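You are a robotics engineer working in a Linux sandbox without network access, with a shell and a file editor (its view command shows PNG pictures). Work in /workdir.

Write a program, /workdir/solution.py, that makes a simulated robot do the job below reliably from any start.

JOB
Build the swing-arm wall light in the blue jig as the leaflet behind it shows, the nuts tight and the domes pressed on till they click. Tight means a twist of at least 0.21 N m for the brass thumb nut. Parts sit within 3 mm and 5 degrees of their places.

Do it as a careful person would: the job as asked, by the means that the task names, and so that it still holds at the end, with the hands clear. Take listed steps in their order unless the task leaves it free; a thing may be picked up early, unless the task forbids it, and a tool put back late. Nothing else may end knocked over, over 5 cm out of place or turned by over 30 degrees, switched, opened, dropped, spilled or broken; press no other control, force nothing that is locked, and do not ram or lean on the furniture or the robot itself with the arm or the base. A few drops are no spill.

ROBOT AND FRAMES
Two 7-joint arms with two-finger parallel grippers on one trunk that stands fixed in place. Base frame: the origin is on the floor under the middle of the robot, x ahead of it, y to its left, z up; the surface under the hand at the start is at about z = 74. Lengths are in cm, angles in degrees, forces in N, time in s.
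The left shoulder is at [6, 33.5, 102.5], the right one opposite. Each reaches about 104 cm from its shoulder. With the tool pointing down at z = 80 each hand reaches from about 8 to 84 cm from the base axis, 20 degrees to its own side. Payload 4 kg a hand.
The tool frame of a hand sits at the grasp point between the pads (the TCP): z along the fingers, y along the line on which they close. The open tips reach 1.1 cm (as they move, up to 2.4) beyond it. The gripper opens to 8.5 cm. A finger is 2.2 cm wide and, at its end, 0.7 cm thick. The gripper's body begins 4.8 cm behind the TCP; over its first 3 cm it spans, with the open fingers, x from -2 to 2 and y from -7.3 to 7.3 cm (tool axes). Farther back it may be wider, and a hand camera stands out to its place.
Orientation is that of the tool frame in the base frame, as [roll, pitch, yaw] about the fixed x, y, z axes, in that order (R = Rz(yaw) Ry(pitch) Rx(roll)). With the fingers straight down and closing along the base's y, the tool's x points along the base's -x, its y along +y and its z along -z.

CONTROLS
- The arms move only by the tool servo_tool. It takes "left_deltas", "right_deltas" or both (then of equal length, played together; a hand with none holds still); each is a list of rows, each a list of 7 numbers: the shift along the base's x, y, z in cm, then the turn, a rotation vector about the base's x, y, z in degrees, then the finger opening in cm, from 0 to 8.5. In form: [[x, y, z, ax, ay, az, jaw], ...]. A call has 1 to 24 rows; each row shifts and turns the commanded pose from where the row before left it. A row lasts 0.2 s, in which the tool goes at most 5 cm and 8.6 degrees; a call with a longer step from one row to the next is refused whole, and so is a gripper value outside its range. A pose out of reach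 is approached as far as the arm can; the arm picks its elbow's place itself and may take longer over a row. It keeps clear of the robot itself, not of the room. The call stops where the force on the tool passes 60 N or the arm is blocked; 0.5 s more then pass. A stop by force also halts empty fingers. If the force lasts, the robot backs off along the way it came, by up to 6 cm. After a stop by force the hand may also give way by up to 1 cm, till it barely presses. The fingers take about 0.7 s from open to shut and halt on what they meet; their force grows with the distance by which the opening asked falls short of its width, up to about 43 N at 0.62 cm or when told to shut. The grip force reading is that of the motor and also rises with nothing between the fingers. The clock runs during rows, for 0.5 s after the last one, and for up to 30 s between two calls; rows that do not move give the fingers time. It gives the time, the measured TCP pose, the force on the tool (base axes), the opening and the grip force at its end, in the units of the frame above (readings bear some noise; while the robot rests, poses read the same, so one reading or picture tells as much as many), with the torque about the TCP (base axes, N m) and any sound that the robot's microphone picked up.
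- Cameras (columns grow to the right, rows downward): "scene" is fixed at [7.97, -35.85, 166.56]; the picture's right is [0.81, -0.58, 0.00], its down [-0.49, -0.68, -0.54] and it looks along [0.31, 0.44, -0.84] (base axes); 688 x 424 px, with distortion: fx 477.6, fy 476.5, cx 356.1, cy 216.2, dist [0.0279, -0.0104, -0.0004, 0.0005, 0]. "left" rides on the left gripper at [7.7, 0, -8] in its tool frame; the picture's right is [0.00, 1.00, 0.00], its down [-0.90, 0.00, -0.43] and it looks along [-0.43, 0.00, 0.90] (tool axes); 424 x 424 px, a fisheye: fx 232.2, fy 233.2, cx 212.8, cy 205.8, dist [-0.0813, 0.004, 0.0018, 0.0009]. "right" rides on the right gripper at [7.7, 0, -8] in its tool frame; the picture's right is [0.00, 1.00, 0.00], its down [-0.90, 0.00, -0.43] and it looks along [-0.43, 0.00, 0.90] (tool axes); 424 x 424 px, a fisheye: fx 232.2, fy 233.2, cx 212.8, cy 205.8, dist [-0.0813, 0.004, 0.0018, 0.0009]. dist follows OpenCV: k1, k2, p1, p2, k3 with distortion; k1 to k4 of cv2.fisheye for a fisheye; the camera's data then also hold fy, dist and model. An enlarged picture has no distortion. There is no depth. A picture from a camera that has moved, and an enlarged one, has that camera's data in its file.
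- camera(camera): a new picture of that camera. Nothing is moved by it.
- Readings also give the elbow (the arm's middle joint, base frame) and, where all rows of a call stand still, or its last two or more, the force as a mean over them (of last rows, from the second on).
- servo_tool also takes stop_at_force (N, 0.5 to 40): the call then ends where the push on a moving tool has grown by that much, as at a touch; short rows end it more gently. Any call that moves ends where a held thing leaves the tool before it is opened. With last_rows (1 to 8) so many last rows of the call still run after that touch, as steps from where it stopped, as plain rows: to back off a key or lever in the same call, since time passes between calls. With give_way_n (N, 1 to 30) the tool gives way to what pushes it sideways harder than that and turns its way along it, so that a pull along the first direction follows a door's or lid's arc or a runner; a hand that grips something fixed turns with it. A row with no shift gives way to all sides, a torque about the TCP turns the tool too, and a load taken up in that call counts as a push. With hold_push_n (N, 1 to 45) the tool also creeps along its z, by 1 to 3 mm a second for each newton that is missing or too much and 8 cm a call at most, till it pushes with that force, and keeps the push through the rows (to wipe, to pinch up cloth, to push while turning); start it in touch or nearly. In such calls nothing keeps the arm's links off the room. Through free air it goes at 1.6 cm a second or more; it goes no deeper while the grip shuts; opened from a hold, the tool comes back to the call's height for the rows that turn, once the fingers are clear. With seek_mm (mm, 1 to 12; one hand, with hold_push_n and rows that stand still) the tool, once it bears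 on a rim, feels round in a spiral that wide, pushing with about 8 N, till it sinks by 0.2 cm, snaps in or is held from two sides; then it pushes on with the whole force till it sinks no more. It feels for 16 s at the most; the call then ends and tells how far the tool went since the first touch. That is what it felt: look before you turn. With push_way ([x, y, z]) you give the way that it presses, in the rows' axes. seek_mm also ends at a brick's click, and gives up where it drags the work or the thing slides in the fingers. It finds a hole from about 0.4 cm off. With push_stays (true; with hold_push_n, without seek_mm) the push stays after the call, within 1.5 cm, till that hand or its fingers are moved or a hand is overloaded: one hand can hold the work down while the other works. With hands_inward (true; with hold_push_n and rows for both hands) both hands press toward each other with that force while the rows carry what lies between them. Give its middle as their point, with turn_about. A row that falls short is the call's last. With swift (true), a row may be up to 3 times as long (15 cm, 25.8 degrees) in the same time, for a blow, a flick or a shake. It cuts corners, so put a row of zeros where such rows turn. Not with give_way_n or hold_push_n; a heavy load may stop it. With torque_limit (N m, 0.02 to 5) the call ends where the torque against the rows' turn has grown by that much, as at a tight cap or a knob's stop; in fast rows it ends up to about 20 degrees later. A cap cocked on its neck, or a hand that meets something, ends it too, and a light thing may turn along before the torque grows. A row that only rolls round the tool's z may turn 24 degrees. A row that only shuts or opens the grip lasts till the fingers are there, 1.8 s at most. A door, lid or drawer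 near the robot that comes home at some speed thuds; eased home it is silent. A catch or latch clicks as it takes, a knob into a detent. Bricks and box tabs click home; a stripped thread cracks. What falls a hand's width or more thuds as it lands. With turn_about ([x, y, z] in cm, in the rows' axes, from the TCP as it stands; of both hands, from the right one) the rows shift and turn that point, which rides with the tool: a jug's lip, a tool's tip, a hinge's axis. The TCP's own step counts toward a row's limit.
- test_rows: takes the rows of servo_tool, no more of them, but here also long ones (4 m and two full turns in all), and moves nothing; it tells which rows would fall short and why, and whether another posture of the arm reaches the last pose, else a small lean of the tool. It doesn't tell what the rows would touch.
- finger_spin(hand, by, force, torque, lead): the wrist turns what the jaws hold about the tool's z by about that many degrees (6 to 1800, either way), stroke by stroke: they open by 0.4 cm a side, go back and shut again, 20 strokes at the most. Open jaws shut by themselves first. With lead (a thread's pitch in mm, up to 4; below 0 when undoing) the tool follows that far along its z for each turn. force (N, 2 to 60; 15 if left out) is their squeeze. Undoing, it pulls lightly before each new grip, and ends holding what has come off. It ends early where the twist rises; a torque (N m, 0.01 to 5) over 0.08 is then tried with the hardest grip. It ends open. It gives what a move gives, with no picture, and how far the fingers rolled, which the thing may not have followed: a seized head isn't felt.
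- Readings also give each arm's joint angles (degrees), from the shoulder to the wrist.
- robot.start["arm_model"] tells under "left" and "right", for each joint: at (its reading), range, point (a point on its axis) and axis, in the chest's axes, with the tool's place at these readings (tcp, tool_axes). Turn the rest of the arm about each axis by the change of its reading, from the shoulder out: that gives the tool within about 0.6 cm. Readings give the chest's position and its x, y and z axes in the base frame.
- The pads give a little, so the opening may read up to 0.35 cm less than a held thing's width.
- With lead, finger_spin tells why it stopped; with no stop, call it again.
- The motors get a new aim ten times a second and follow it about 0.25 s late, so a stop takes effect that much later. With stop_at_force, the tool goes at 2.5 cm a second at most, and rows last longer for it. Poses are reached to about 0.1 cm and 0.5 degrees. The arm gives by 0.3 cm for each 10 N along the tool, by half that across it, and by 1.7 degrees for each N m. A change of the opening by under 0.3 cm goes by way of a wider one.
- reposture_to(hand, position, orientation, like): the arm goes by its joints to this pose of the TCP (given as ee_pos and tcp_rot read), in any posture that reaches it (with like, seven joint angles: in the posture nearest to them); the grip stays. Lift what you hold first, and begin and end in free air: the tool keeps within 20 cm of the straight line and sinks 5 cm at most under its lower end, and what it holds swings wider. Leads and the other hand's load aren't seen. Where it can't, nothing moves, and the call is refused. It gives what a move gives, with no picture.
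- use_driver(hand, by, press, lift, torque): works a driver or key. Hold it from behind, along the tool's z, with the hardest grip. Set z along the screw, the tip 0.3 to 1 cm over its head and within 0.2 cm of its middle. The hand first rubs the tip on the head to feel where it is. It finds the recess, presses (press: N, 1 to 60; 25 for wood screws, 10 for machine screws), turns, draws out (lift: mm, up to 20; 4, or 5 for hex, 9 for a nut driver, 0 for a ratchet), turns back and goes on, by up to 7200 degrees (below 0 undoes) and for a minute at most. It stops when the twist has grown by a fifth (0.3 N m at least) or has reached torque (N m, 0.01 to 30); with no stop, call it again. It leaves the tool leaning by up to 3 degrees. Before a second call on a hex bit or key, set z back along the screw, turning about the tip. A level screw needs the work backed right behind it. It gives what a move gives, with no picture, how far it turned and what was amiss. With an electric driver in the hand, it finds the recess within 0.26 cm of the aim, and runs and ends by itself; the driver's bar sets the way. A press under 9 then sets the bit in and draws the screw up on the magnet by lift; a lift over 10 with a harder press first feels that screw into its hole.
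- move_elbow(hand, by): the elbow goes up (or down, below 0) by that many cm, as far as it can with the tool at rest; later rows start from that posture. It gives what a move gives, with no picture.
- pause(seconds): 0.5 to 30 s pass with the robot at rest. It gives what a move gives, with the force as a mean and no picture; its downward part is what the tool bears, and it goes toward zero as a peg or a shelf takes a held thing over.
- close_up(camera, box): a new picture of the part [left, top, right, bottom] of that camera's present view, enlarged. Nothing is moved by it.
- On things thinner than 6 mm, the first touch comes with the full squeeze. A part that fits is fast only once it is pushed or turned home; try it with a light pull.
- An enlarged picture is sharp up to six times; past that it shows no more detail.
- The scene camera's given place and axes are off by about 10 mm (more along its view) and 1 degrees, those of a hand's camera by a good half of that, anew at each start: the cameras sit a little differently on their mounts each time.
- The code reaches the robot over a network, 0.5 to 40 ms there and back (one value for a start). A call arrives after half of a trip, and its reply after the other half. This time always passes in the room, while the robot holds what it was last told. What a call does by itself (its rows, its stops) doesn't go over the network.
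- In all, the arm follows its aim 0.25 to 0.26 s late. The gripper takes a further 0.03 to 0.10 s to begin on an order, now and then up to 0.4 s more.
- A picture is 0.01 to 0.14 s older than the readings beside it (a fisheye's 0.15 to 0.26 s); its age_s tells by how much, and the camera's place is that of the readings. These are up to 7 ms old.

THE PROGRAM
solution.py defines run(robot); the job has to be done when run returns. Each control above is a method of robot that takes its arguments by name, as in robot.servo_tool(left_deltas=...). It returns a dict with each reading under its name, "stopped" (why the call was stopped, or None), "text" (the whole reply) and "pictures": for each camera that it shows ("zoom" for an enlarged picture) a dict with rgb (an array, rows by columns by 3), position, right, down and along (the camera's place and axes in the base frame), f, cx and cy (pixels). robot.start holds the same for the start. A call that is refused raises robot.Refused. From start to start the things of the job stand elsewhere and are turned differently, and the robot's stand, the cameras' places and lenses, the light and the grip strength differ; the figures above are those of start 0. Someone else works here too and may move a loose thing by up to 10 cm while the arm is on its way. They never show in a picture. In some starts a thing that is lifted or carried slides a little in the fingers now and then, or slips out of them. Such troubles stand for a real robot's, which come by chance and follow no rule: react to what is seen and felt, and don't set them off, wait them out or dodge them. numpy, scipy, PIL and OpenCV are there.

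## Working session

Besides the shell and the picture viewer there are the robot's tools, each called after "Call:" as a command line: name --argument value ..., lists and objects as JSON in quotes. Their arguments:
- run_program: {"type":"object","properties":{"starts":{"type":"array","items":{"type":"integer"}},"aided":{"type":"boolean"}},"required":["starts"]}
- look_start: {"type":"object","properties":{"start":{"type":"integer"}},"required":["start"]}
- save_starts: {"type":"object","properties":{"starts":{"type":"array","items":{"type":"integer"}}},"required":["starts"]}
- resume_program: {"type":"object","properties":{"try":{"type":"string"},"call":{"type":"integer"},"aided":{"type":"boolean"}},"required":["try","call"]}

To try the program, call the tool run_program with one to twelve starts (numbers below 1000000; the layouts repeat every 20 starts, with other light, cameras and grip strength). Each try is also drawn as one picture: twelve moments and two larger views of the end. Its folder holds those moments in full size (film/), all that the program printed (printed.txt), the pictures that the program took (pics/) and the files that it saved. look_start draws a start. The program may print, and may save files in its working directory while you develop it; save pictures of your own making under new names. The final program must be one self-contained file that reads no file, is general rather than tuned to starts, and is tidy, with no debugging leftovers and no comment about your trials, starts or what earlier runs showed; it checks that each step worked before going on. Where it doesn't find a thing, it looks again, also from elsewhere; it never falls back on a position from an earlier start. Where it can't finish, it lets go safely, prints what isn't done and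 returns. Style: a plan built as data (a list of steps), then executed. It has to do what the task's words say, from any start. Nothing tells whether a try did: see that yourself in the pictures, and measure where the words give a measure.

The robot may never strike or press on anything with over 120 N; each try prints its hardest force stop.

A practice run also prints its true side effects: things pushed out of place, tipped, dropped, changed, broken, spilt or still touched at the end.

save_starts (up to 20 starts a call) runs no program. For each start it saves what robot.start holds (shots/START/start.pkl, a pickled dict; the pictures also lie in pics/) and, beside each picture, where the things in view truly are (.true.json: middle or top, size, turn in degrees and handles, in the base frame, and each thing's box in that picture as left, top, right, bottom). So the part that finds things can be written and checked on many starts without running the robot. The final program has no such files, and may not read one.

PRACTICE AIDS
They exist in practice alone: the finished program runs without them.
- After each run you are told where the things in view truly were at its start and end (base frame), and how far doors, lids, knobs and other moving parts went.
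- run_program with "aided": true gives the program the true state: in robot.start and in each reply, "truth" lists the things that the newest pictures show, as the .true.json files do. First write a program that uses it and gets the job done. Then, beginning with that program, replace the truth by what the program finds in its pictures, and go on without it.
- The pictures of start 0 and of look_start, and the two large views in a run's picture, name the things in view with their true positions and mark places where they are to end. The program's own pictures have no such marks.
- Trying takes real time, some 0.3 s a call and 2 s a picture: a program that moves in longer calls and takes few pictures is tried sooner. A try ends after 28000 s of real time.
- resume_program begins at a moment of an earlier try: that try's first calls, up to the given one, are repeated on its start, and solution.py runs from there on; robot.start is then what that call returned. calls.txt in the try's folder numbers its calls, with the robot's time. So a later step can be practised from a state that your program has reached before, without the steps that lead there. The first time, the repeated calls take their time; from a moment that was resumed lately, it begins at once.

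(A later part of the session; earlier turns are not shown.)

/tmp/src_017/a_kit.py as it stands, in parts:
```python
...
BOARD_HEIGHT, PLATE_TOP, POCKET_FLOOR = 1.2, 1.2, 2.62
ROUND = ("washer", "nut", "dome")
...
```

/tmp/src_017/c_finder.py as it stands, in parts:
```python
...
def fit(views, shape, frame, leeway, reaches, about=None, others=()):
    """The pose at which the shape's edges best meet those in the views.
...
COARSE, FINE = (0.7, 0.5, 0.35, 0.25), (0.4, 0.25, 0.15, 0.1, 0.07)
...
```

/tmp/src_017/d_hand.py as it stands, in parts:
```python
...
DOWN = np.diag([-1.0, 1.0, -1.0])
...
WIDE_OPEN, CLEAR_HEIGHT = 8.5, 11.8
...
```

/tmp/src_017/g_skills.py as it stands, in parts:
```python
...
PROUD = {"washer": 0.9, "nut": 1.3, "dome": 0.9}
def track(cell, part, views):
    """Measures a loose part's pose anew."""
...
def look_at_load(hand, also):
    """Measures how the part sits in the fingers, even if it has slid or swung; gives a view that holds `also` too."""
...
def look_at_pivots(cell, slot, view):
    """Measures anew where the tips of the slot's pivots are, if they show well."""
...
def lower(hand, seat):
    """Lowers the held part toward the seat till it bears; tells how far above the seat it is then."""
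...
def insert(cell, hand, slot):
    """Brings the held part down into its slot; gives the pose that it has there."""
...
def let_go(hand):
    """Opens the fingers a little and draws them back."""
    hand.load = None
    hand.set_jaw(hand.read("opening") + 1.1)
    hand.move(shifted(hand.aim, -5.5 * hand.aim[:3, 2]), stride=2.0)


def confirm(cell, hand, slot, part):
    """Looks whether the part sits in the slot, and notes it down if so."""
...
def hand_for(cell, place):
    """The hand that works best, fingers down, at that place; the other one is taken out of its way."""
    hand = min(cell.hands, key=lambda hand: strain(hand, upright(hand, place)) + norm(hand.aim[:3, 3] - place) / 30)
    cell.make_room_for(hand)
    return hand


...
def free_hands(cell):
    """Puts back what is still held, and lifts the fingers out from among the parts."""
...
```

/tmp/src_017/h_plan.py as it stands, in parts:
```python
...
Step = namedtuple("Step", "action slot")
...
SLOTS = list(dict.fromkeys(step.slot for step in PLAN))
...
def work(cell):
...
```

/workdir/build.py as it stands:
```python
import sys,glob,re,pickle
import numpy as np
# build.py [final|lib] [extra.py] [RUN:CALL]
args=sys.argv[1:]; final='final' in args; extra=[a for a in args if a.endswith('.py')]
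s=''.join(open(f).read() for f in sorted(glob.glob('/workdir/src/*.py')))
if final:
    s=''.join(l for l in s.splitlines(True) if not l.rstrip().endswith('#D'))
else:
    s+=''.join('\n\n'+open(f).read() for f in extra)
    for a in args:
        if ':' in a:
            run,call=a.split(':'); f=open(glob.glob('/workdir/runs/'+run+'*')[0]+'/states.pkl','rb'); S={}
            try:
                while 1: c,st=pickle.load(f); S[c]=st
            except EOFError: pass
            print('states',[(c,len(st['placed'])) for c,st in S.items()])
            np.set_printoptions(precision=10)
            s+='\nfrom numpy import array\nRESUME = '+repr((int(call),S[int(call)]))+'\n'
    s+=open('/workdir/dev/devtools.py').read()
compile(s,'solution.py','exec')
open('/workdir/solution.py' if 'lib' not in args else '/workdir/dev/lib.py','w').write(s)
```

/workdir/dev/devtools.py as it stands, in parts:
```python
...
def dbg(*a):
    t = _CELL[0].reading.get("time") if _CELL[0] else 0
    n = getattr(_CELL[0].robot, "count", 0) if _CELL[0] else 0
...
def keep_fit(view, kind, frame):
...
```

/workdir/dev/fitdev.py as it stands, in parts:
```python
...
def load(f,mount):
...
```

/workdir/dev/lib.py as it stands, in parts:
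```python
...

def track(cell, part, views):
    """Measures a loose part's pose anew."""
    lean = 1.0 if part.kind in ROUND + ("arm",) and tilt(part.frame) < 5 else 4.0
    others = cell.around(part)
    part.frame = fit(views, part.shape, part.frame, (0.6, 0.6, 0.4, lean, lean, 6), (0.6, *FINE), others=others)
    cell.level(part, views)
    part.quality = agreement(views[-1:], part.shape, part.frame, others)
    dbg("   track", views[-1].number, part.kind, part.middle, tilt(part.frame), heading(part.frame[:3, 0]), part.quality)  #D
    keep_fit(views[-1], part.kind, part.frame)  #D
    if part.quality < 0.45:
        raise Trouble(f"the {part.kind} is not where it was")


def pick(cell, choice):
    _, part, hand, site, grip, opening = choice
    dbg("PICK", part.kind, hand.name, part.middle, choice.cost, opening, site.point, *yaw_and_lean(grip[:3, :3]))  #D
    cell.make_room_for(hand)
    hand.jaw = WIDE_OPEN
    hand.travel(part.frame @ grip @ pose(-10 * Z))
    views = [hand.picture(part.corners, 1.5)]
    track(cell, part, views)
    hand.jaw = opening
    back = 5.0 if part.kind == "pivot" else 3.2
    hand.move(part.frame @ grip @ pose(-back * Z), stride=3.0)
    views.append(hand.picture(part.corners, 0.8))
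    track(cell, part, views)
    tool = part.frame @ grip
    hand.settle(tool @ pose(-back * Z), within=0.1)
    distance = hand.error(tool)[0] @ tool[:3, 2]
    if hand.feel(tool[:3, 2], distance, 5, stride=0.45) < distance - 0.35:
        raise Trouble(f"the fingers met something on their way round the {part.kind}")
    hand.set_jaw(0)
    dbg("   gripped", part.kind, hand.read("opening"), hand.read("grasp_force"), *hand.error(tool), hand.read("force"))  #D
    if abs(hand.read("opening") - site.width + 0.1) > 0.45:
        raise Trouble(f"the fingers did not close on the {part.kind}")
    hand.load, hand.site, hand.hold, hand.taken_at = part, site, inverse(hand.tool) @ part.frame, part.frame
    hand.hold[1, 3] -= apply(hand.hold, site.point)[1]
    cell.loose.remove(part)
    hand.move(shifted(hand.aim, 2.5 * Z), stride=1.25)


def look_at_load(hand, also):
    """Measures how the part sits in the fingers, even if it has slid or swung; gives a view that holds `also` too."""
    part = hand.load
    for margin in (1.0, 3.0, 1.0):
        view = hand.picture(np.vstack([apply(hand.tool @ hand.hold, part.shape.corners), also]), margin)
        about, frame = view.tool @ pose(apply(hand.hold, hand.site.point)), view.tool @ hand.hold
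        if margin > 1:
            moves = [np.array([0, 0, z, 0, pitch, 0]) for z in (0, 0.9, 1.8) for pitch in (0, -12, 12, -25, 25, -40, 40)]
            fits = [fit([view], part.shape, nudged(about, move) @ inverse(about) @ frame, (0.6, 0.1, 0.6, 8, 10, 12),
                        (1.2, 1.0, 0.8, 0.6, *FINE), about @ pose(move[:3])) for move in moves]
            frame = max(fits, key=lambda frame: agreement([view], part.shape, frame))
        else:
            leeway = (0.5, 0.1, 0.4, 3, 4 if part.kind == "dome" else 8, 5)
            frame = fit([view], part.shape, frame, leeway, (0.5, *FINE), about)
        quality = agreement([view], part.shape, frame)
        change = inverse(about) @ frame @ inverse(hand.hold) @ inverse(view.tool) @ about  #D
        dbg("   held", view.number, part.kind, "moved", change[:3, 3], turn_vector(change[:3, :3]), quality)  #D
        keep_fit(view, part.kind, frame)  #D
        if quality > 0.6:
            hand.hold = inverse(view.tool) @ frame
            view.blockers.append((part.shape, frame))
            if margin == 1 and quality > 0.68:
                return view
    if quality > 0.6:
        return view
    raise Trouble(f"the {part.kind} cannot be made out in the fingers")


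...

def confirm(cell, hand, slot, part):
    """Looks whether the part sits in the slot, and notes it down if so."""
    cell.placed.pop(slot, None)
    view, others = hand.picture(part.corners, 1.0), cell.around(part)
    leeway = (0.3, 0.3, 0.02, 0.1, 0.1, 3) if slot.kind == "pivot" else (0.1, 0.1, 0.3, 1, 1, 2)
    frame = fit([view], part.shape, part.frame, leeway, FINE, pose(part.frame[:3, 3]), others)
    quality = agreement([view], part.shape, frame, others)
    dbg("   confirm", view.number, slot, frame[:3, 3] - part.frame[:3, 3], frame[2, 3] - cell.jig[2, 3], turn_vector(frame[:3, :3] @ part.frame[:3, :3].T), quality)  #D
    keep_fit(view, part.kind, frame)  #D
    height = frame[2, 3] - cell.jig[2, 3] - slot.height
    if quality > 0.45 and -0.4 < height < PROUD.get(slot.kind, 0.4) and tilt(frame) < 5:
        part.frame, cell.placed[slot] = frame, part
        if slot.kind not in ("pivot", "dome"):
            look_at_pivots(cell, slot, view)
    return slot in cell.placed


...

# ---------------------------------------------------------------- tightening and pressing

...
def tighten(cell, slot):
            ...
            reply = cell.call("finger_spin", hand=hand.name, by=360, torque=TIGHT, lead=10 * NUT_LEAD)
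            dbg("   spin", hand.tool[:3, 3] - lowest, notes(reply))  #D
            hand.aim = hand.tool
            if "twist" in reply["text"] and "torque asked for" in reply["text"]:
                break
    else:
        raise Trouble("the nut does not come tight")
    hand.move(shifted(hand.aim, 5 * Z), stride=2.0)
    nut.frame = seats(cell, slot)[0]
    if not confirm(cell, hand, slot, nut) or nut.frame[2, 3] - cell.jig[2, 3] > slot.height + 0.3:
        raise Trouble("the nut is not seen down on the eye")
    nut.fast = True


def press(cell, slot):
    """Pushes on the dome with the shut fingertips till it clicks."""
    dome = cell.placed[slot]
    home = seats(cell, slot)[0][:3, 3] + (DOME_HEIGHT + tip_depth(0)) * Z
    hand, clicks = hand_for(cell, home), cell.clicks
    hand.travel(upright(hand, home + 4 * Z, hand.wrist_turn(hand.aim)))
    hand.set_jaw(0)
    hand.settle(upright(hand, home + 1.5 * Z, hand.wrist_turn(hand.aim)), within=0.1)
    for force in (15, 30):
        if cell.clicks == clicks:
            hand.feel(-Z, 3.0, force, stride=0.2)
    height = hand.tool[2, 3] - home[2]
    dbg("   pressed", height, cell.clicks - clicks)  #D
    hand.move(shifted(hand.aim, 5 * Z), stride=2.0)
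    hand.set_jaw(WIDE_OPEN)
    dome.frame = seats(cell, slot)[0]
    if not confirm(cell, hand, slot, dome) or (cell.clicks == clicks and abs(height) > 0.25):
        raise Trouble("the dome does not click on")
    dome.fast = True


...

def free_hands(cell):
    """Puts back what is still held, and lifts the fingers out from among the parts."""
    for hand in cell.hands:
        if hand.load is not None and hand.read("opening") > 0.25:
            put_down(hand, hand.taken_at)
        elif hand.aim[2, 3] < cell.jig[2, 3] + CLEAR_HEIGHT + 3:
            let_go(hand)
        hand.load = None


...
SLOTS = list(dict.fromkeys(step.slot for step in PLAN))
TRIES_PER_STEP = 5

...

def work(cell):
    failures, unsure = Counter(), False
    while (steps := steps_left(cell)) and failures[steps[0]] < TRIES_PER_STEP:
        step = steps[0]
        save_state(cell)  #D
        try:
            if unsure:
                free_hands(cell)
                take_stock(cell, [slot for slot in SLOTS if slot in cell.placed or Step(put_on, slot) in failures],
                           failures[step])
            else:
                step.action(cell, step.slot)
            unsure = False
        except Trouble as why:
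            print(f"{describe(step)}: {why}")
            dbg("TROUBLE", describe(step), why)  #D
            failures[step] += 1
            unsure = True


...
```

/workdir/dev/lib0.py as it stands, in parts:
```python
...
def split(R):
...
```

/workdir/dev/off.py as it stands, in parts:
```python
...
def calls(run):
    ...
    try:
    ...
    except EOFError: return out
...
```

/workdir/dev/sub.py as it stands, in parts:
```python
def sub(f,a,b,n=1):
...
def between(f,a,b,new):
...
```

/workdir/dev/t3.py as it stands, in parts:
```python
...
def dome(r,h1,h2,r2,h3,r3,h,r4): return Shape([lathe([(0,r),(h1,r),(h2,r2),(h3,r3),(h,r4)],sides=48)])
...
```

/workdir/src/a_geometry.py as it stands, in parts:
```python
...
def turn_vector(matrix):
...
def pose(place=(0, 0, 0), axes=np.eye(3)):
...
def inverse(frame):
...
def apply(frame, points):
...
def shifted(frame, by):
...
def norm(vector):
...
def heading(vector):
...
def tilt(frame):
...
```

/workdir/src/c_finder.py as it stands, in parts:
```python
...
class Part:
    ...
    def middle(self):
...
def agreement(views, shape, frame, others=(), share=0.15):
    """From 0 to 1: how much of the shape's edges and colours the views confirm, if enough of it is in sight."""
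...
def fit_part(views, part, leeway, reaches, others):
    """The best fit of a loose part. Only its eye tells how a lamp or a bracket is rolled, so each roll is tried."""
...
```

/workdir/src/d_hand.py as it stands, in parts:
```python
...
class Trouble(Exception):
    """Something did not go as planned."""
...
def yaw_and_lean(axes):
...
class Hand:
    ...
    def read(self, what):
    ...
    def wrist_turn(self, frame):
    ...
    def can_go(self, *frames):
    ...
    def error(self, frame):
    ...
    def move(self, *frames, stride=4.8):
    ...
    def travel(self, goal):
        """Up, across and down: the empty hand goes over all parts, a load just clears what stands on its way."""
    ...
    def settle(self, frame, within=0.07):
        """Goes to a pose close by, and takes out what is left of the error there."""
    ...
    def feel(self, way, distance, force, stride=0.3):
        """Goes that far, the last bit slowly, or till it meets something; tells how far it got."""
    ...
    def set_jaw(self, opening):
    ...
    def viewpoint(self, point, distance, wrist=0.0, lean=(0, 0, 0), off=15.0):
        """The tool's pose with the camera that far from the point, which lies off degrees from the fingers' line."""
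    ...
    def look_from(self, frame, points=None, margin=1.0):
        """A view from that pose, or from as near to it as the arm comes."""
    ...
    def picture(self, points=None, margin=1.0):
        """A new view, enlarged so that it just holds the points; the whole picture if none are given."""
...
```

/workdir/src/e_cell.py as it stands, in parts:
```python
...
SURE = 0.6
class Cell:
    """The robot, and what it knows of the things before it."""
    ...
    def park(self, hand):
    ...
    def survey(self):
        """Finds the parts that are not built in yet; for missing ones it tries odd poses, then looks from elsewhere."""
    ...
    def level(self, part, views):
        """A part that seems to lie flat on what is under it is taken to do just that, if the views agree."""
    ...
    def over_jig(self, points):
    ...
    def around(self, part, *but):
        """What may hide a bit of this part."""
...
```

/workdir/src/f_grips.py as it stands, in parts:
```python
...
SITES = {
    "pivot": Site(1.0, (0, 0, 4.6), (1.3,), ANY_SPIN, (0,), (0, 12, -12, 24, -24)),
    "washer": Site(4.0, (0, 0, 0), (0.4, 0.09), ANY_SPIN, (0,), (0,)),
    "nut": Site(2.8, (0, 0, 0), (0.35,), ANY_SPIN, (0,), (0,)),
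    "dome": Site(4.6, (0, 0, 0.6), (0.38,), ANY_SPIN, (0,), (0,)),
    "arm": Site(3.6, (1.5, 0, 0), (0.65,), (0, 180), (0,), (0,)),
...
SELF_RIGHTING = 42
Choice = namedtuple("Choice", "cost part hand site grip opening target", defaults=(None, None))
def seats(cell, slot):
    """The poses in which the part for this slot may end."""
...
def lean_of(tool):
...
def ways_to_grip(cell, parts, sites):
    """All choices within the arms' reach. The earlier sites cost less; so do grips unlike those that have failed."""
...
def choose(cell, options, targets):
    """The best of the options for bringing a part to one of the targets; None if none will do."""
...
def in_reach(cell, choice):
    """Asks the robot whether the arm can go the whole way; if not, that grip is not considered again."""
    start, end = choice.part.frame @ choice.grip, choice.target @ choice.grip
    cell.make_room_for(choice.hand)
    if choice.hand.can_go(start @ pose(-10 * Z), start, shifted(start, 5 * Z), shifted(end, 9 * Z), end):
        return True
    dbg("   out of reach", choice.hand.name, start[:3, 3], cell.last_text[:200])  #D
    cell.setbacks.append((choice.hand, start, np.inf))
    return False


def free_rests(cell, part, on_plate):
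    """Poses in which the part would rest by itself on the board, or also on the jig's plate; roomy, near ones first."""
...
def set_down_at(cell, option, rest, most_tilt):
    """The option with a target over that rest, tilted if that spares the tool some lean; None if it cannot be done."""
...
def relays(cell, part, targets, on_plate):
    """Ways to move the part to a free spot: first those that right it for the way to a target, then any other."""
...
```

```bash
cd /workdir && cat dev/devtools.py dev/off.py dev/sub.py dev/vf.py dev/g1.py dev/r3.py
```

```text
# ---- development only
import pickle, os, sys, time as _time
_LOG = [None]
np.set_printoptions(precision=2, suppress=True, linewidth=220)
_T0 = _time.time(); _VIEWS = [0]; _CELL = [None]
def dbg(*a):
    t = _CELL[0].reading.get("time") if _CELL[0] else 0
    n = getattr(_CELL[0].robot, "count", 0) if _CELL[0] else 0
    print("[%d %.0fs]" % (n, t), *[("%.3f" % x if isinstance(x, (float, np.floating)) else x) for x in a], flush=True, file=_LOG[0] or sys.stdout)
def notes(reply):
    skip = ("time", "left_", "right_", "chest", "left joints", "right joints")
    return " | ".join(l for l in reply["text"].split("\n") if not l.startswith(skip))
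def keep_view(hand, view, shot):
    _VIEWS[0] += 1; view.number = _VIEWS[0]; view.side = hand.name
    if getattr(hand.cell.robot, "live", False):
        d = {k: v for k, v in shot.items() if k != "rgb"}
        d.update(tool=view.tool, opening=hand.read("opening"), hand=hand.name, mount=hand.mount.copy(), wood=hand.wood, call=hand.cell.robot.count, jig=hand.cell.jig, jpg=cv2.imencode(".png", shot["rgb"])[1])
        os.makedirs("v", exist_ok=True); pickle.dump(d, open("v/%03d.pkl" % view.number, "wb"))
class Recorder:
    live = True
    def __init__(self, robot):
        self.real, self.start, self.Refused, self.count = robot, robot.start, robot.Refused, 0
        self.log = open("calls.pkl", "wb"); pickle.dump(robot.start, self.log)
    def __getattr__(self, name):
        def call(**kw):
            self.count += 1
            r = getattr(self.real, name)(**kw)
            pickle.dump((name, kw, {k: v for k, v in r.items() if k != "pictures"}), self.log); self.log.flush()
            return r
        return call
_init = Cell.__init__
def _cell_init(self, robot):
    _init(self, robot); _CELL[0] = self
Cell.__init__ = _cell_init
def keep_fit(view, kind, frame):
    if getattr(view.hand, "cell", None) and getattr(view.hand.cell.robot, "live", False):
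        pickle.dump((view.number, kind, frame), open("fits.pkl", "ab"))
def state_of(cell):
    P = lambda p: p and (p.kind, p.frame.tolist(), float(p.quality), bool(p.fast))
    return dict(jig=cell.jig.tolist(), loose=[P(p) for p in cell.loose], placed=[(tuple(s), P(p)) for s, p in cell.placed.items()],
                hands=[dict(mount=h.mount.tolist(), wood=h.wood.tolist(), jaw=h.jaw, aim=h.aim.tolist(), load=P(h.load), hold=None if h.hold is None else h.hold.tolist(), shoulder=h.shoulder.tolist(), lens={k: v for k, v in h.lens.items() if k != "rgb"}) for h in cell.hands])
def save_state(cell):
    if getattr(cell.robot, "live", False):
        pickle.dump((cell.robot.count, state_of(cell)), open("states.pkl", "ab"))
def restore(robot, st):
    cell = Cell.__new__(Cell); _CELL[0] = cell
    cell.robot, cell.reading = robot, dict(robot.start)
    def P(p):
        if not p: return None
        q = Part(p[0], np.array(p[1]), p[2]); q.fast = p[3]; return q
    cell.clicks = 0
    cell.jig = np.array(st["jig"]); cell.loose = [P(p) for p in st["loose"]]; cell.placed = {next(o for o in SLOTS if tuple(o[:2]) == tuple(s[:2])): P(p) for s, p in st["placed"]}
    cell.hands = []
    for d, name, side in zip(st["hands"], ("left", "right"), (1, -1)):
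        h = Hand.__new__(Hand); h.cell, h.name, h.side = cell, name, side
        for k in ("mount", "wood", "aim", "shoulder"): setattr(h, k, np.array(d[k]))
        h.jaw, h.load, h.hold = d["jaw"], P(d["load"]), d["hold"] and np.array(d["hold"])
        h.taken_at = h.site = None; h.lens = dict(d["lens"], rgb=np.zeros((424, 424, 3), np.uint8)); cell.hands.append(h)
    if "time" not in cell.reading: cell.reading = robot.real.pause(seconds=0.5); robot.count += 1
    for k, v in st.get("extra", {}).items(): setattr(cell, k, v)
    return cell
if "run" in globals():
    _run = run
    def run(robot):
        rec = Recorder(robot); _LOG[0] = open("log.txt", "w")
        if "RESUME" in globals():
            rec.count = RESUME[0]; _VIEWS[0] = 500
            globals().get("resumed", work)(restore(rec, RESUME[1]))
        else:
            _run(rec)
        print("real time %.0f s, cpu %.0f s, %d views" % (_time.time() - _T0, _time.process_time(), _VIEWS[0]))
import sys,glob,json,types
exec(open('/workdir/dev/lib.py').read())
def loadv(f,hands=None):
    d=pickle.load(open(f,'rb')); d['rgb']=cv2.imdecode(d['jpg'],1)
    h=types.SimpleNamespace(mount=d['mount'],wood=d.get('wood'),name=d['hand']) if hands is None else hands[d['hand']]
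    v=View(d,h); v.tool=d['tool']; v.given=v.tool@CAMERA; v.blockers=[(gripper(d['opening']),v.tool)]; v.d=d; v.side=d['hand']; v.name=f; v.number=int(f[-7:-4]); return v
def draw(v,items,k=1,label=None,cols=None):
    im=cv2.resize((255*(v.rgb[:,:,::-1]/255.)**0.8).astype(np.uint8),None,fx=k,fy=k,interpolation=cv2.INTER_CUBIC if k>=1 else cv2.INTER_AREA)
    for n,(s,T) in enumerate(items):
        i=s.edges_seen_from(apply(inverse(T),v.eye))
        for q in v.project(apply(T,s.points[i])):
            if abs(q).max()<5000: cv2.circle(im,tuple(int(x) for x in np.round(((q+.5)*k-.5)*16)),int(9*max(k,1)),(cols[n] if cols else (0,255,0)),-1,cv2.LINE_AA,4)
    cv2.putText(im,label or str(v.number),(3,14),0,.45,(0,0,255),1)
    return im
def sheet(ims,cols,name='v'):
    ims=list(ims)
    while len(ims)%cols: ims.append(ims[0]*0)
    cv2.imwrite('/workdir/view/%s.png'%name,np.vstack([np.hstack(ims[i:i+cols]) for i in range(0,len(ims),cols)]))
def calls(run):
    f=open(run+'/calls.pkl','rb'); out=[]
    try:
        while 1: out.append(pickle.load(f))
    except EOFError: return out
SHORT={'short twin-rod arm':'arm','black wall bracket':'bracket','black lamp head':'lamp','flat-sided brass pivot':'pivot','red friction washer':'washer','brass thumb nut':'nut','brass dome':'dome'}
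def start_truth(run):
    s=int(run.rstrip('/').split('start')[1])%20; T={}
    for c in ('scene','left','right'):
        for t in json.load(open(f'/workdir/shots/{s}/pics/000_{c}.true.json'))['things']: T[(SHORT[t['name']],tuple(t['centre']))]=t
    return T
def true_jig(run):
    w=max((k[1] for k in start_truth(run) if k[0]=='washer'),key=lambda c:c[1]); return pose([w[0]+19.5,w[1]-18.5,75.2])
def setwood(vs,jig):
    g=apply(jig,[(x,y,0) for x in np.arange(-22,9,1.) for y in np.arange(-39,40,1.) if not(-9.5<x and abs(y)<22)])
    for side in('left','right'):
        c=[]
        for v in vs:
            if v.side==side:
                q=v.project(g); q=q[v.inside(q)].round().astype(int); c.append(v.rgb[q[:,1],q[:,0]])
        for v in vs:
            if v.side==side: v.hand.wood=np.median(np.vstack(c),0)
def fits(run):
    F=[];f=open(run+'/fits.pkl','rb')
    try:
        while 1: F.append(pickle.load(f))
    except EOFError: return F
def sub(f,a,b,n=1):
    f='/workdir/src/'+[x for x in __import__('os').listdir('/workdir/src') if x.startswith(f)][0] if len(f)==1 else f
    s=open(f).read(); assert a in s,(f,a); open(f,'w').write(s.replace(a,b) if n==0 else s.replace(a,b,n))
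def between(f,a,b,new):
    f='/workdir/src/'+[x for x in __import__('os').listdir('/workdir/src') if x.startswith(f)][0] if len(f)==1 else f
    s=open(f).read(); i=s.index(a); j=s.index(b,i+1) if b else len(s); open(f,'w').write(s[:i]+new+s[j:])
exec(open('/workdir/dev/off.py').read())
# vf.py run cols k numbers...   (numbers may be a-b); G: draw gripper too
run_=glob.glob('runs/'+sys.argv[1]+'*')[0] if not sys.argv[1].startswith('runs') else sys.argv[1]
nums=[]; G='G' in sys.argv; N='N' in sys.argv
for a in sys.argv[4:]:
    if a in 'GN': continue
    a=[int(x) for x in a.split('-')]; nums+=range(a[0],a[-1]+1)
F=[]
try:
    f=open(run_+'/fits.pkl','rb')
    while 1: F.append(pickle.load(f))
except (EOFError,FileNotFoundError): pass
ims=[]
for n in nums:
    v=loadv(run_+'/v/%03d.pkl'%n); it=[(SHAPES[k],T) for m,k,T in F if m==n and not N]; cols=[(0,255,0)]*len(it)
    if G: it+=v.blockers; cols+=[(255,0,255)]
    ims.append(draw(v,it,float(sys.argv[3]),label='%d c%d'%(n,v.d['call']),cols=cols))
sheet(ims,int(sys.argv[2]))
exec(open('/workdir/dev/off.py').read())
def pick(cell,c): print('   relay',c.hand.name,c.site.point,c.opening,'wrist %.0f'%c.hand.wrist_turn(c.part.frame@c.grip)); c.hand.load=c.part
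def put_down(hand,rest): hand.load.frame=rest
for run_ in sys.argv[1:]:
    cache='/tmp/sv_'+run_.split('/')[-1]
    cell=Cell(types.SimpleNamespace(start=calls(run_)[0])); cell.survey=lambda:None
    if not os.path.exists(cache):
        vs=[loadv(f) for f in sorted(glob.glob(run_+'/v/*.pkl'))[10:18]]
        cell.jig=vs[0].d['jig']; setwood(vs,cell.jig)
        found=find_parts(vs,SHAPES,cell.ground(grid((-30, 14), (-56, 56), 0.5)))
        for kind in SHAPES: cell.loose += [p for p in found if p.kind == kind][:sum(s.kind==kind for s in SLOTS)]
        for p in cell.loose: cell.level(p,vs)
        pickle.dump((cell.jig,[(p.kind,p.frame,p.quality) for p in cell.loose]),open(cache,'wb'))
    cell.jig,L=pickle.load(open(cache,'rb')); cell.loose=[Part(*p) for p in L]; print(run_)
    for step in SLOTS:
        t=_time.time(); parts=[p for p in cell.loose if p.kind==step.kind]
        c=choose(cell,ways_to_grip(cell,parts,SITES[step.kind]),seats(cell,step))
        if c is None:
            try: make_handy(cell,parts,seats(cell,step))
            except Trouble: print(step,'NONE %.1fs'%(_time.time()-t)); continue
            c=choose(cell,ways_to_grip(cell,parts,SITES[step.kind]),seats(cell,step))
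        tool=c.part.frame@c.grip; t2=seats(cell,step)[0]@c.grip
        if step.kind in('lamp','bracket') or c.cost>7 or _time.time()-t>1: print('  ',step.kind,step.pockets,c.hand.name,c.part.middle,'tilt %.0f cost %.1f open %.1f'%(tilt(c.part.frame),c.cost,c.opening),'wrist %.0f lean %.0f -> %.0f %.0f'%(c.hand.wrist_turn(tool),angle_between(tool[:3,2],-Z),c.hand.wrist_turn(t2),angle_between(t2[:3,2],-Z)),'%.1fs'%(_time.time()-t))
        cell.loose.remove(c.part); c.part.frame=seats(cell,step)[0]; cell.placed[step]=c.part
exec(open('/workdir/dev/off.py').read())
for run_ in sys.argv[1:]:
    cell=Cell(types.SimpleNamespace(start=calls(run_)[0]))
    vs=[loadv(f) for f in sorted(glob.glob(run_+'/v/*.pkl'))[10:18]]
    cell.jig=vs[0].d['jig']; setwood(vs,cell.jig); t=_time.time()
    found=find_parts(vs,SHAPES,cell.ground(grid((-30, 14), (-56, 56), 0.5)))
    for kind in SHAPES: cell.loose += [p for p in found if p.kind == kind][:sum(s.kind==kind for s in SLOTS)]
    for p in cell.loose: cell.level(p,vs)
    T=start_truth(run_); out=[]
    for p in cell.loose:
        e=min((p.middle-np.array(c) for k,c in T if k==p.kind),key=norm)
        if norm(e)>0.35 or p.quality<0.6: out.append('%s %s q%.2f'%(p.kind,e.round(1),p.quality))
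    print(run_,len(cell.loose),'%.0fs'%(_time.time()-t),out,flush=True)
    pickle.dump((cell.jig,[(p.kind,p.frame,p.quality) for p in cell.loose]),open('/tmp/sv_'+run_.split('/')[-1],'wb'))
```

View /workdir/start0/pics/000_scene.png

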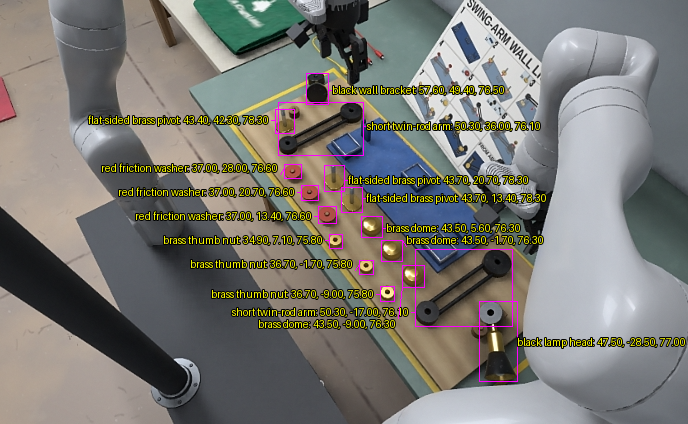

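```bash
cd /workdir && ls -la view runs | head -120
```

```text
runs:
total 156
drwxr-xr-x 39 agent agent 4096 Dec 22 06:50 .
drwxr-xr-x  9 agent agent 4096 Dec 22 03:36 ..
drwxr-xr-x  3 agent agent 4096 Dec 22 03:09 002_start1
drwxr-xr-x  4 agent agent 4096 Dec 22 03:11 003_start0
drwxr-xr-x  4 agent agent 4096 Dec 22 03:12 004_start0
drwxr-xr-x  4 agent agent 4096 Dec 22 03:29 005_start12
drwxr-xr-x  4 agent agent 4096 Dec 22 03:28 006_start17
drwxr-xr-x  5 agent agent 4096 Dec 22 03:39 007_start4
drwxr-xr-x  5 agent agent 4096 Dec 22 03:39 007_start7
drwxr-xr-x  5 agent agent 4096 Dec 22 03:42 008_start0
drwxr-xr-x  5 agent agent 4096 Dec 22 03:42 008_start10
drwxr-xr-x  5 agent agent 4096 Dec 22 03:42 008_start12
drwxr-xr-x  5 agent agent 4096 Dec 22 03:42 008_start16
drwxr-xr-x  5 agent agent 4096 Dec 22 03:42 008_start3
drwxr-xr-x  5 agent agent 4096 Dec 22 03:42 008_start5
drwxr-xr-x  5 agent agent 4096 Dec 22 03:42 008_start7
drwxr-xr-x  5 agent agent 4096 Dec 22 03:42 008_start9
drwxr-xr-x  4 agent agent 4096 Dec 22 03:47 009_start0
drwxr-xr-x  5 agent agent 4096 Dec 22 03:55 010_start0
drwxr-xr-x  4 agent agent 4096 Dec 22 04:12 011_start0
drwxr-xr-x  5 agent agent 4096 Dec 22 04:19 012_start0
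drwxr-xr-x  5 agent agent 4096 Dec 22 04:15 012_start3
drwxr-xr-x  5 agent agent 4096 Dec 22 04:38 013_start0
drwxr-xr-x  5 agent agent 4096 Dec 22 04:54 014_start0
drwxr-xr-x  5 agent agent 4096 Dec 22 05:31 015_start0
drwxr-xr-x  5 agent agent 4096 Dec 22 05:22 015_start1
drwxr-xr-x  5 agent agent 4096 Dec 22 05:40 015_start2
drwxr-xr-x  5 agent agent 4096 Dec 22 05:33 015_start3
drwxr-xr-x  5 agent agent 4096 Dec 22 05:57 016_start0
drwxr-xr-x  5 agent agent 4096 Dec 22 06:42 017_start16
drwxr-xr-x  5 agent agent 4096 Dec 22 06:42 017_start20
drwxr-xr-x  5 agent agent 4096 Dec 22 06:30 017_start21
drwxr-xr-x  5 agent agent 4096 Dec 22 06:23 017_start4
drwxr-xr-x  5 agent agent 4096 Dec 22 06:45 017_start5
drwxr-xr-x  5 agent agent 4096 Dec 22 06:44 017_start6
drwxr-xr-x  5 agent agent 4096 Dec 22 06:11 017_start8
drwxr-xr-x  5 agent agent 4096 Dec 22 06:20 017_start9
drwxr-xr-x  4 agent agent 4096 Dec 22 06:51 018_start8
drwxr-xr-x  4 agent agent 4096 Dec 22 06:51 018_start9

view:
total 14256
drwxr-xr-x 2 agent agent    4096 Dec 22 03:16 .
drwxr-xr-x 9 agent agent    4096 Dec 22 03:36 ..
-rw-r--r-- 1 agent agent 2594519 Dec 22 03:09 sheet0.png
-rw-r--r-- 1 agent agent 2648072 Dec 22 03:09 sheet12.png
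-rw-r--r-- 1 agent agent  863030 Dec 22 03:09 sheet18.png
-rw-r--r-- 1 agent agent 2599302 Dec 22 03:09 sheet6.png
-rw-r--r-- 1 agent agent  243238 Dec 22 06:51 v.png
-rw-r--r-- 1 agent agent 2696763 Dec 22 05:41 v2.png
-rw-r--r-- 1 agent agent 2932563 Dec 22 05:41 v3.png
```

```bash
cd /workdir && ls runs/002_start1 runs/002_start1/pics runs/003_start0 runs/003_start0/pics | head -60
```

```text
runs/002_start1:
pics

runs/002_start1/pics:
000_left.json
000_left.png
000_right.json
000_right.png
000_scene.json
000_scene.png

runs/003_start0:
a_left.pkl
a_left.png
a_scene.pkl
a_scene.png
calls.txt
film
film.png
pics
printed.txt
solution.py
z0.pkl
z0.png
z1.pkl
z1.png
z2.pkl
z2.png
z3.pkl
z3.png
z4.pkl
z4.png

runs/003_start0/pics:
000_left.json
000_left.png
000_right.json
000_right.png
000_scene.json
000_scene.png
003_left.json
003_left.png
004_zoom.json
004_zoom.png
005_zoom.json
005_zoom.png
006_zoom.json
006_zoom.png
007_zoom.json
007_zoom.png
008_zoom.json
008_zoom.png
009_scene.json
009_scene.png
```

```bash
cd /workdir && python3 -c "
import cv2,numpy as np
ims=[cv2.imread('runs/003_start0/z%d.png'%i) for i in range(5)]
print([i.shape for i in ims])
ims=[cv2.resize(i,(520,520)) for i in ims]
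ims.append(ims[0]*0)
cv2.imwrite('view/v.png',np.vstack([np.hstack(ims[:3]),np.hstack(ims[3:])]))"
```

```text
[(424, 424, 3), (424, 424, 3), (424, 424, 3), (424, 424, 3), (424, 424, 3)]
```

View /workdir/view/v.png

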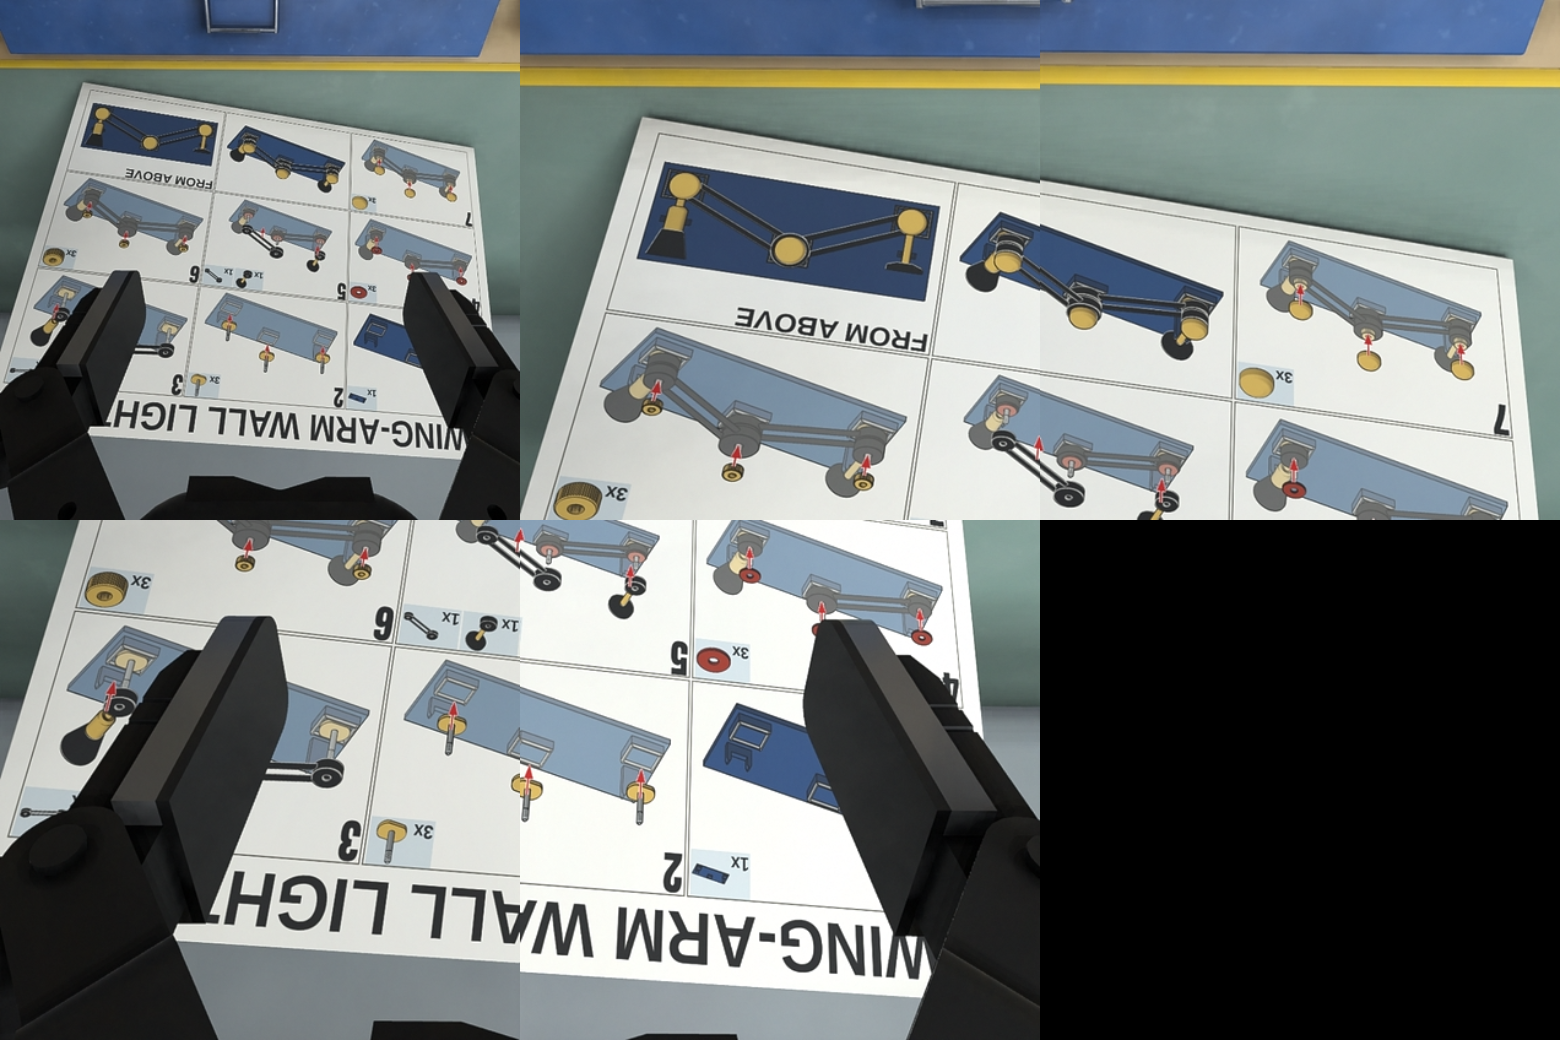

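```bash
cd /workdir && cat > /tmp/e1.py <<'EOF'
exec(open('/workdir/dev/sub.py').read())
sub('f','start[:3, 3], cell.last_text[:200])','start[:3, 3], end[:3, 3], cell.robot.last_text[:200])')
between('g','def track(','def look_at_load(','''def track(cell, part, views):
    """Measures a loose part's pose anew."""
    lean = 1.0 if part.kind in ROUND + ("arm",) and tilt(part.frame) < 5 else 4.0
    others = cell.around(part)
    part.frame = Part(part.kind, fit_part(views, part, (0.6, 0.6, 0.4, lean, lean, 6), (0.6, *FINE), others)).frame
    cell.level(part, views)
    part.quality = agreement(views[-1:], part.shape, part.frame, others)
    dbg("   track", views[-1].number, part.kind, part.middle, tilt(part.frame), heading(part.frame[:3, 0]), part.quality)  #D
    keep_fit(views[-1], part.kind, part.frame)  #D
    if part.quality < 0.45:
        raise Trouble(f"the {part.kind} is not where it was")


def close_in(cell, choice):
    """Comes near the part in two steps, looking at each; tells whether the part lies as the choice had it."""
    part, hand, views = choice.part, choice.hand, []
    planned, back = part.frame @ choice.grip, pose(-(5.0 if part.kind == "pivot" else 3.2) * Z)
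    dbg("PICK", part.kind, hand.name, part.middle, choice.cost, choice.opening, choice.site.point, *yaw_and_lean(choice.grip[:3, :3]), "lean %.0f" % lean_of(planned))  #D
    hand.jaw = WIDE_OPEN
    hand.travel(planned @ pose(-10 * Z))
    for margin in (1.5, 0.8):
        views.append(hand.picture(part.corners, margin))
        track(cell, part, views)
        change = inverse(planned) @ part.frame @ choice.grip
        if norm(change[:3, 3]) > 1.0 or norm(turn_vector(change[:3, :3])) > 12:
            dbg("   replan", change[:3, 3], turn_vector(change[:3, :3]))  #D
            hand.move(planned @ pose(-10 * Z))
            return False
        hand.jaw = choice.opening
        hand.move(part.frame @ choice.grip @ back, stride=3.0)
    hand.settle(part.frame @ choice.grip @ back, within=0.1)
    return True


def grasp(cell, choice):
    part, hand, site = choice.part, choice.hand, choice.site
    tool = part.frame @ choice.grip
    cell.setbacks.append((hand, tool, 3.0))
    distance = hand.error(tool)[0] @ tool[:3, 2]
    if hand.feel(tool[:3, 2], distance, 5, stride=0.45) < distance - 0.35:
        raise Trouble(f"the fingers met something on their way round the {part.kind}")
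    hand.set_jaw(0)
    dbg("   gripped", part.kind, hand.read("opening"), hand.read("grasp_force"), *hand.error(tool), hand.read("force"))  #D
    if abs(hand.read("opening") - site.width + 0.1) > 0.45:
        raise Trouble(f"the fingers did not close on the {part.kind}")
    cell.setbacks.pop()
    cell.loose.remove(part)
    hand.load, hand.site, hand.hold = part, site, inverse(hand.tool) @ part.frame
    hand.hold[1, 3] -= apply(hand.hold, site.point)[1]
    hand.move(shifted(hand.aim, 2.0 * Z), stride=1.0)


''')
between('g','def confirm(','# ---------------------------------------------------------------- tightening','''def confirm(cell, slot, part, view):
    """Tells whether the view shows the part in the slot, and notes it down if so."""
    others, proud = cell.around(part), PROUD.get(slot.kind, 0.4)
    seat = shifted(part.frame, (cell.jig[2, 3] + slot.height - part.frame[2, 3]) * Z)
    leeway = (0.3, 0.3, 0.02, 0.1, 0.1, 3) if slot.kind == "pivot" else (0.1, 0.1, 0.3, 1, 1, 2)
    frames = [fit([view], part.shape, shifted(seat, rise * Z), leeway, FINE, pose(seat[:3, 3] + rise * Z), others)
              for rise in np.arange(0, proud, 0.4)]
    frame = max(frames, key=lambda frame: agreement([view], part.shape, frame, others))
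    quality, needed = agreement([view], part.shape, frame, others), 0.45
    if slot.kind == "dome":
        nut = next(nut for other, nut in cell.placed.items() if (other.kind, other.pockets) == ("nut", slot.pockets))
        needed = max(needed, agreement([view], nut.shape, nut.frame))
    dbg("   confirm", view.number, *slot[:2], frame[:3, 3] - seat[:3, 3], turn_vector(frame[:3, :3] @ seat[:3, :3].T), quality, needed)  #D
    keep_fit(view, part.kind, frame)  #D
    if quality < needed or not -0.4 < frame[2, 3] - seat[2, 3] < proud or tilt(frame) > 5:
        return False
    part.frame, cell.placed[slot] = frame, part
    if slot.kind not in ("pivot", "dome"):
        look_at_pivots(cell, slot, view)
    return True


def build_in(cell, hand, slot):
    part, clicks = hand.load, cell.clicks
    dbg("STEP", *slot)  #D
    part.frame = insert(cell, hand, slot)
    part.fast = slot.kind == "dome" and cell.clicks > clicks
    let_go(hand)
    if not confirm(cell, slot, part, hand.picture(part.corners)):
        raise Trouble(f"the {slot.kind} is not seen in its place")


def put_down(hand, target):
    dbg("PUT DOWN", hand.load.kind, apply(target, hand.load.shape.middle), "tilt %.0f" % tilt(target))  #D
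    hand.travel(shifted(target, 2.0 * Z) @ inverse(hand.hold))
    lower(hand, target)
    let_go(hand)


def next_move(cell, slot):
    """The next grip toward filling the slot, and whether it leads right there. What lies on the jig comes first."""
    fallen = [part for part in cell.loose if part.quality > SURE and cell.over_jig(part.corners)]
    groups = [[part] for part in sorted(fallen, key=lambda part: -part.middle[2])]
    for parts in [*groups, [part for part in cell.loose if part.kind == slot.kind]]:
        wanted = [part for part in parts if part.kind == slot.kind]
        if choice := choose(cell, ways_to_grip(cell, wanted, [SITES[slot.kind]]), seats(cell, slot)):
            return choice, True
        for part in parts:
            later = next(other for other in SLOTS if other.kind == part.kind and other not in cell.placed)
            if choice := next(relays(cell, part, seats(cell, later), on_plate=bool(wanted)), None):
                return choice, False
    raise Trouble(f"no {slot.kind} is seen that can be gripped and brought to its place")


def put_on(cell, slot):
    """Fills the slot; a part that lies awkwardly or in the way is first set down on a free spot."""
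    cell.setbacks = [setback for setback in cell.setbacks if np.isfinite(setback[2])]
    for _ in range(12):
        choice, direct = next_move(cell, slot)
        if in_reach(cell, choice) and close_in(cell, choice):
            grasp(cell, choice)
            if direct:
                return build_in(cell, choice.hand, slot)
            put_down(choice.hand, choice.target)
            cell.survey()
    raise Trouble(f"the {slot.kind} does not come to lie so that it can be gripped")


''')
sub('g','''    nut.frame = seats(cell, slot)[0]
    if not confirm(cell, hand, slot, nut) or nut.frame[2, 3] - cell.jig[2, 3] > slot.height + 0.3:''','''    if not confirm(cell, slot, nut, hand.picture(nut.corners)) or nut.frame[2, 3] - cell.jig[2, 3] > slot.height + 0.3:''')
sub('g','''    dome.frame = seats(cell, slot)[0]
    if not confirm(cell, hand, slot, dome) or (cell.clicks == clicks and abs(height) > 0.25):
        raise Trouble("the dome does not click on")
''','''    if height < -0.5 or not confirm(cell, slot, dome, hand.picture(dome.corners)):
        del cell.placed[slot]
        raise Trouble("the dome is not on the nut")
    if cell.clicks == clicks and abs(height) > 0.25:
        raise Trouble("the dome does not click on")
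''')
between('g','def free_hands(',None,'''def free_hand(cell, hand):
    """Sets down what is still held, and lifts the fingers out from among the parts."""
    if part := hand.load:
        part.frame = hand.tool @ hand.hold
        held = Choice(0, part, hand, hand.site, inverse(hand.hold))
        choices = (set_down_at(cell, held, rest, SELF_RIGHTING) for rest in free_rests(cell, part, on_plate=False))
        choice = next((choice for choice in itertools.islice(filter(None, choices), 20)
                       if hand.can_go(shifted(choice.target, 8 * Z) @ held.grip, choice.target @ held.grip)), None)
        if choice:
            return put_down(hand, choice.target)
        hand.feel(-Z, part.middle[2] - cell.jig[2, 3] + BOARD_HEIGHT, 6)
    if hand.aim[2, 3] < cell.jig[2, 3] + CLEAR_HEIGHT + 3 or part:
        let_go(hand)


def take_stock(cell, begun):
    """Looks, from several sides if need be, at each begun slot that no later part covers; then for the loose parts."""
    for hand in cell.hands:
        free_hand(cell, hand)
    for index, slot in reversed(list(enumerate(SLOTS))):
        part = cell.placed.get(slot) or Part(slot.kind, seats(cell, slot)[0])
        covered = any(later in cell.placed and set(later.pockets) & set(slot.pockets) for later in SLOTS[index + 1:])
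        if slot in begun and not (covered or part.fast):
            hand = hand_for(cell, part.middle)
            views = (hand.look_from(hand.viewpoint(part.middle, 16 + part.shape.radius, wrist * hand.side), part.corners)
                     for wrist in (-70, 20, 110))
            if not any(confirm(cell, slot, part, view) for view in views):
                cell.placed.pop(slot, None)
    cell.survey()
''')
sub('h','TRIES_PER_STEP = 5','TRIES_PER_STEP = 7')
sub('h','''                free_hands(cell)
                take_stock(cell, [slot for slot in SLOTS if slot in cell.placed or Step(put_on, slot) in failures],
                           failures[step])
''','''                take_stock(cell, {*cell.placed, *(failed.slot for failed in failures)})
''')
sub('h','''        work(cell)
        free_hands(cell)
        for hand in cell.hands:
            cell.park(hand)
    except Trouble as why:
        print(why)
''','''        work(cell)
    except Trouble as why:
        print(why)
    for action, hand in itertools.product((free_hand, Cell.park), cell.hands if cell.jig is not None else []):
        with contextlib.suppress(Trouble):
            action(cell, hand)
''')
D='/workdir/dev/devtools.py'
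sub(D,"self.real, self.start, self.Refused, self.count = robot, robot.start, robot.Refused, 0","self.real, self.start, self.Refused, self.count, self.last_text, self.truths = robot, robot.start, robot.Refused, 0, '', []")
sub(D,"            pickle.dump((name, kw,","            self.last_text = r['text']\n            if name in ('close_up', 'camera') and 'truth' in r: self.truths.append(r['truth'])\n            pickle.dump((name, kw,")
sub(D,"    cell.clicks = 0\n","    cell.clicks, cell.setbacks = 0, []\n")
sub(D,"h.taken_at = h.site = None","h.site = h.load and SITES[h.load.kind]")
sub(D,"def state_of(cell):",'''_SHORT = {'short twin-rod arm':'arm','black wall bracket':'bracket','black lamp head':'lamp','flat-sided brass pivot':'pivot','red friction washer':'washer','brass thumb nut':'nut','brass dome':'dome'}
def check_survey(cell):
    T = {}
    for truth in getattr(cell.robot, "truths", [])[-8:]:
        for t in (truth["things"] if isinstance(truth, dict) else truth):
            if t["name"] in _SHORT: T[_SHORT[t["name"]], tuple(np.round(t["centre"], 1))] = t
    if not T: return
    out = []
    for p in cell.loose:
        e = min((p.middle - np.array(c) for k, c in T if k == p.kind), key=norm, default=np.full(3, 99.))
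        if norm(e) > 0.4: out.append("%s off %s q%.2f;" % (p.kind, e.round(1), p.quality))
    for k, c in T:
        if not any(p.kind == k and norm(p.middle[:2] - c[:2]) < 1.5 for p in [*cell.loose, *cell.placed.values()]): out.append("UNSEEN %s %s size %s;" % (k, np.array(c), T[k, c].get("size")))
    dbg("   vs truth:", *out)
def state_of(cell):''')
EOF
python3 /tmp/e1.py && python3 build.py lib && python3 - <<'EOF'
exec(open('/workdir/dev/off.py').read())
C=calls('runs/017_start21')
for c in C[1:]:
    if c[0]=='close_up':
        t=c[2].get('truth'); print(type(t), str(t)[:600]); break
EOF
```

```text
<class 'list'> [{'name': 'short twin-rod arm', 'centre': [40.3, 31.0, 76.1], 'size': [24.2, 5.8, 1.8], 'yaw': -180.0, 'tilt': 0, 'foot_top_z': [75.2, 77.0]}, {'name': 'short twin-rod arm', 'centre': [40.3, -22.0, 76.1], 'size': [24.2, 5.8, 1.8], 'yaw': -180.0, 'tilt': 0, 'foot_top_z': [75.2, 77.0]}, {'name': 'black wall bracket', 'centre': [46.9, 42.9, 76.7], 'size': [5.6, 11.0, 5.6], 'yaw': -152.0, 'tilt': 17, 'foot_top_z': [72.1, 81.2]}, {'name': 'black lamp head', 'centre': [43.7, -34.0, 76.6], 'size': [5.7, 14.3, 5.7], 'yaw': 135.0, 'tilt': 9, 'foot_top_z': [73.1, 80.1]}, {'name': 'flat-sided brass pivot
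```

```bash
cd /workdir && cat > /tmp/e2.py <<'EOF'
exec(open('/workdir/dev/sub.py').read())
sub('h',', cell.hands if cell.jig is not None else []):',', cell.hands):')
EOF
python3 /tmp/e2.py; python3 build.py lib
cat > dev/g1.py <<'EOF'
exec(open('/workdir/dev/off.py').read())
for run_ in sys.argv[1:]:
    cache='/tmp/sv_'+run_.split('/')[-1]
    cell=Cell(types.SimpleNamespace(start=calls(run_)[0]))
    cell.jig,L=pickle.load(open(cache,'rb')); cell.loose=[Part(*p) for p in L]; print(run_,len(L))
    for step in SLOTS:
        for k in range(4):
            t=_time.time()
            try: c,direct=next_move(cell,step)
            except Trouble: print(step,'NONE %.1fs'%(_time.time()-t)); break
            tool=c.part.frame@c.grip; t2=c.target@c.grip
            if step.kind in('lamp','bracket') or not direct or c.cost>7 or _time.time()-t>1: print('  ',step.kind,step.pockets,'direct' if direct else 'RELAY',c.hand.name,c.part.middle,'tilt %.0f cost %.1f open %.1f'%(tilt(c.part.frame),c.cost,c.opening),'wrist %.0f lean %.0f -> %.0f %.0f'%(c.hand.wrist_turn(tool),lean_of(tool),c.hand.wrist_turn(t2),lean_of(t2)),'%.1fs'%(_time.time()-t))
            c.part.frame=c.target
            if direct: cell.loose.remove(c.part); cell.placed[step]=c.part; break
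EOF
ls /tmp/sv_*; time python3 dev/g1.py runs/017_start{20,21,4,5,6,8,9,16}
```

```text
/tmp/sv_007_start4
/tmp/sv_008_start10
/tmp/sv_008_start16
/tmp/sv_008_start5
/tmp/sv_008_start9
/tmp/sv_015_start0
/tmp/sv_015_start1
/tmp/sv_015_start2
/tmp/sv_015_start3Traceback (most recent call last):
  File "/workdir/dev/g1.py", line 5, in <module>
    cell.jig,L=pickle.load(open(cache,'rb')); cell.loose=[Part(*p) for p in L]; print(run_,len(L))
                           ~~~~^^^^^^^^^^^^
FileNotFoundError: [Errno 2] No such file or directory: '/tmp/sv_017_start20'

real	0m0.620s
user	0m0.762s
sys	0m0.060s
```

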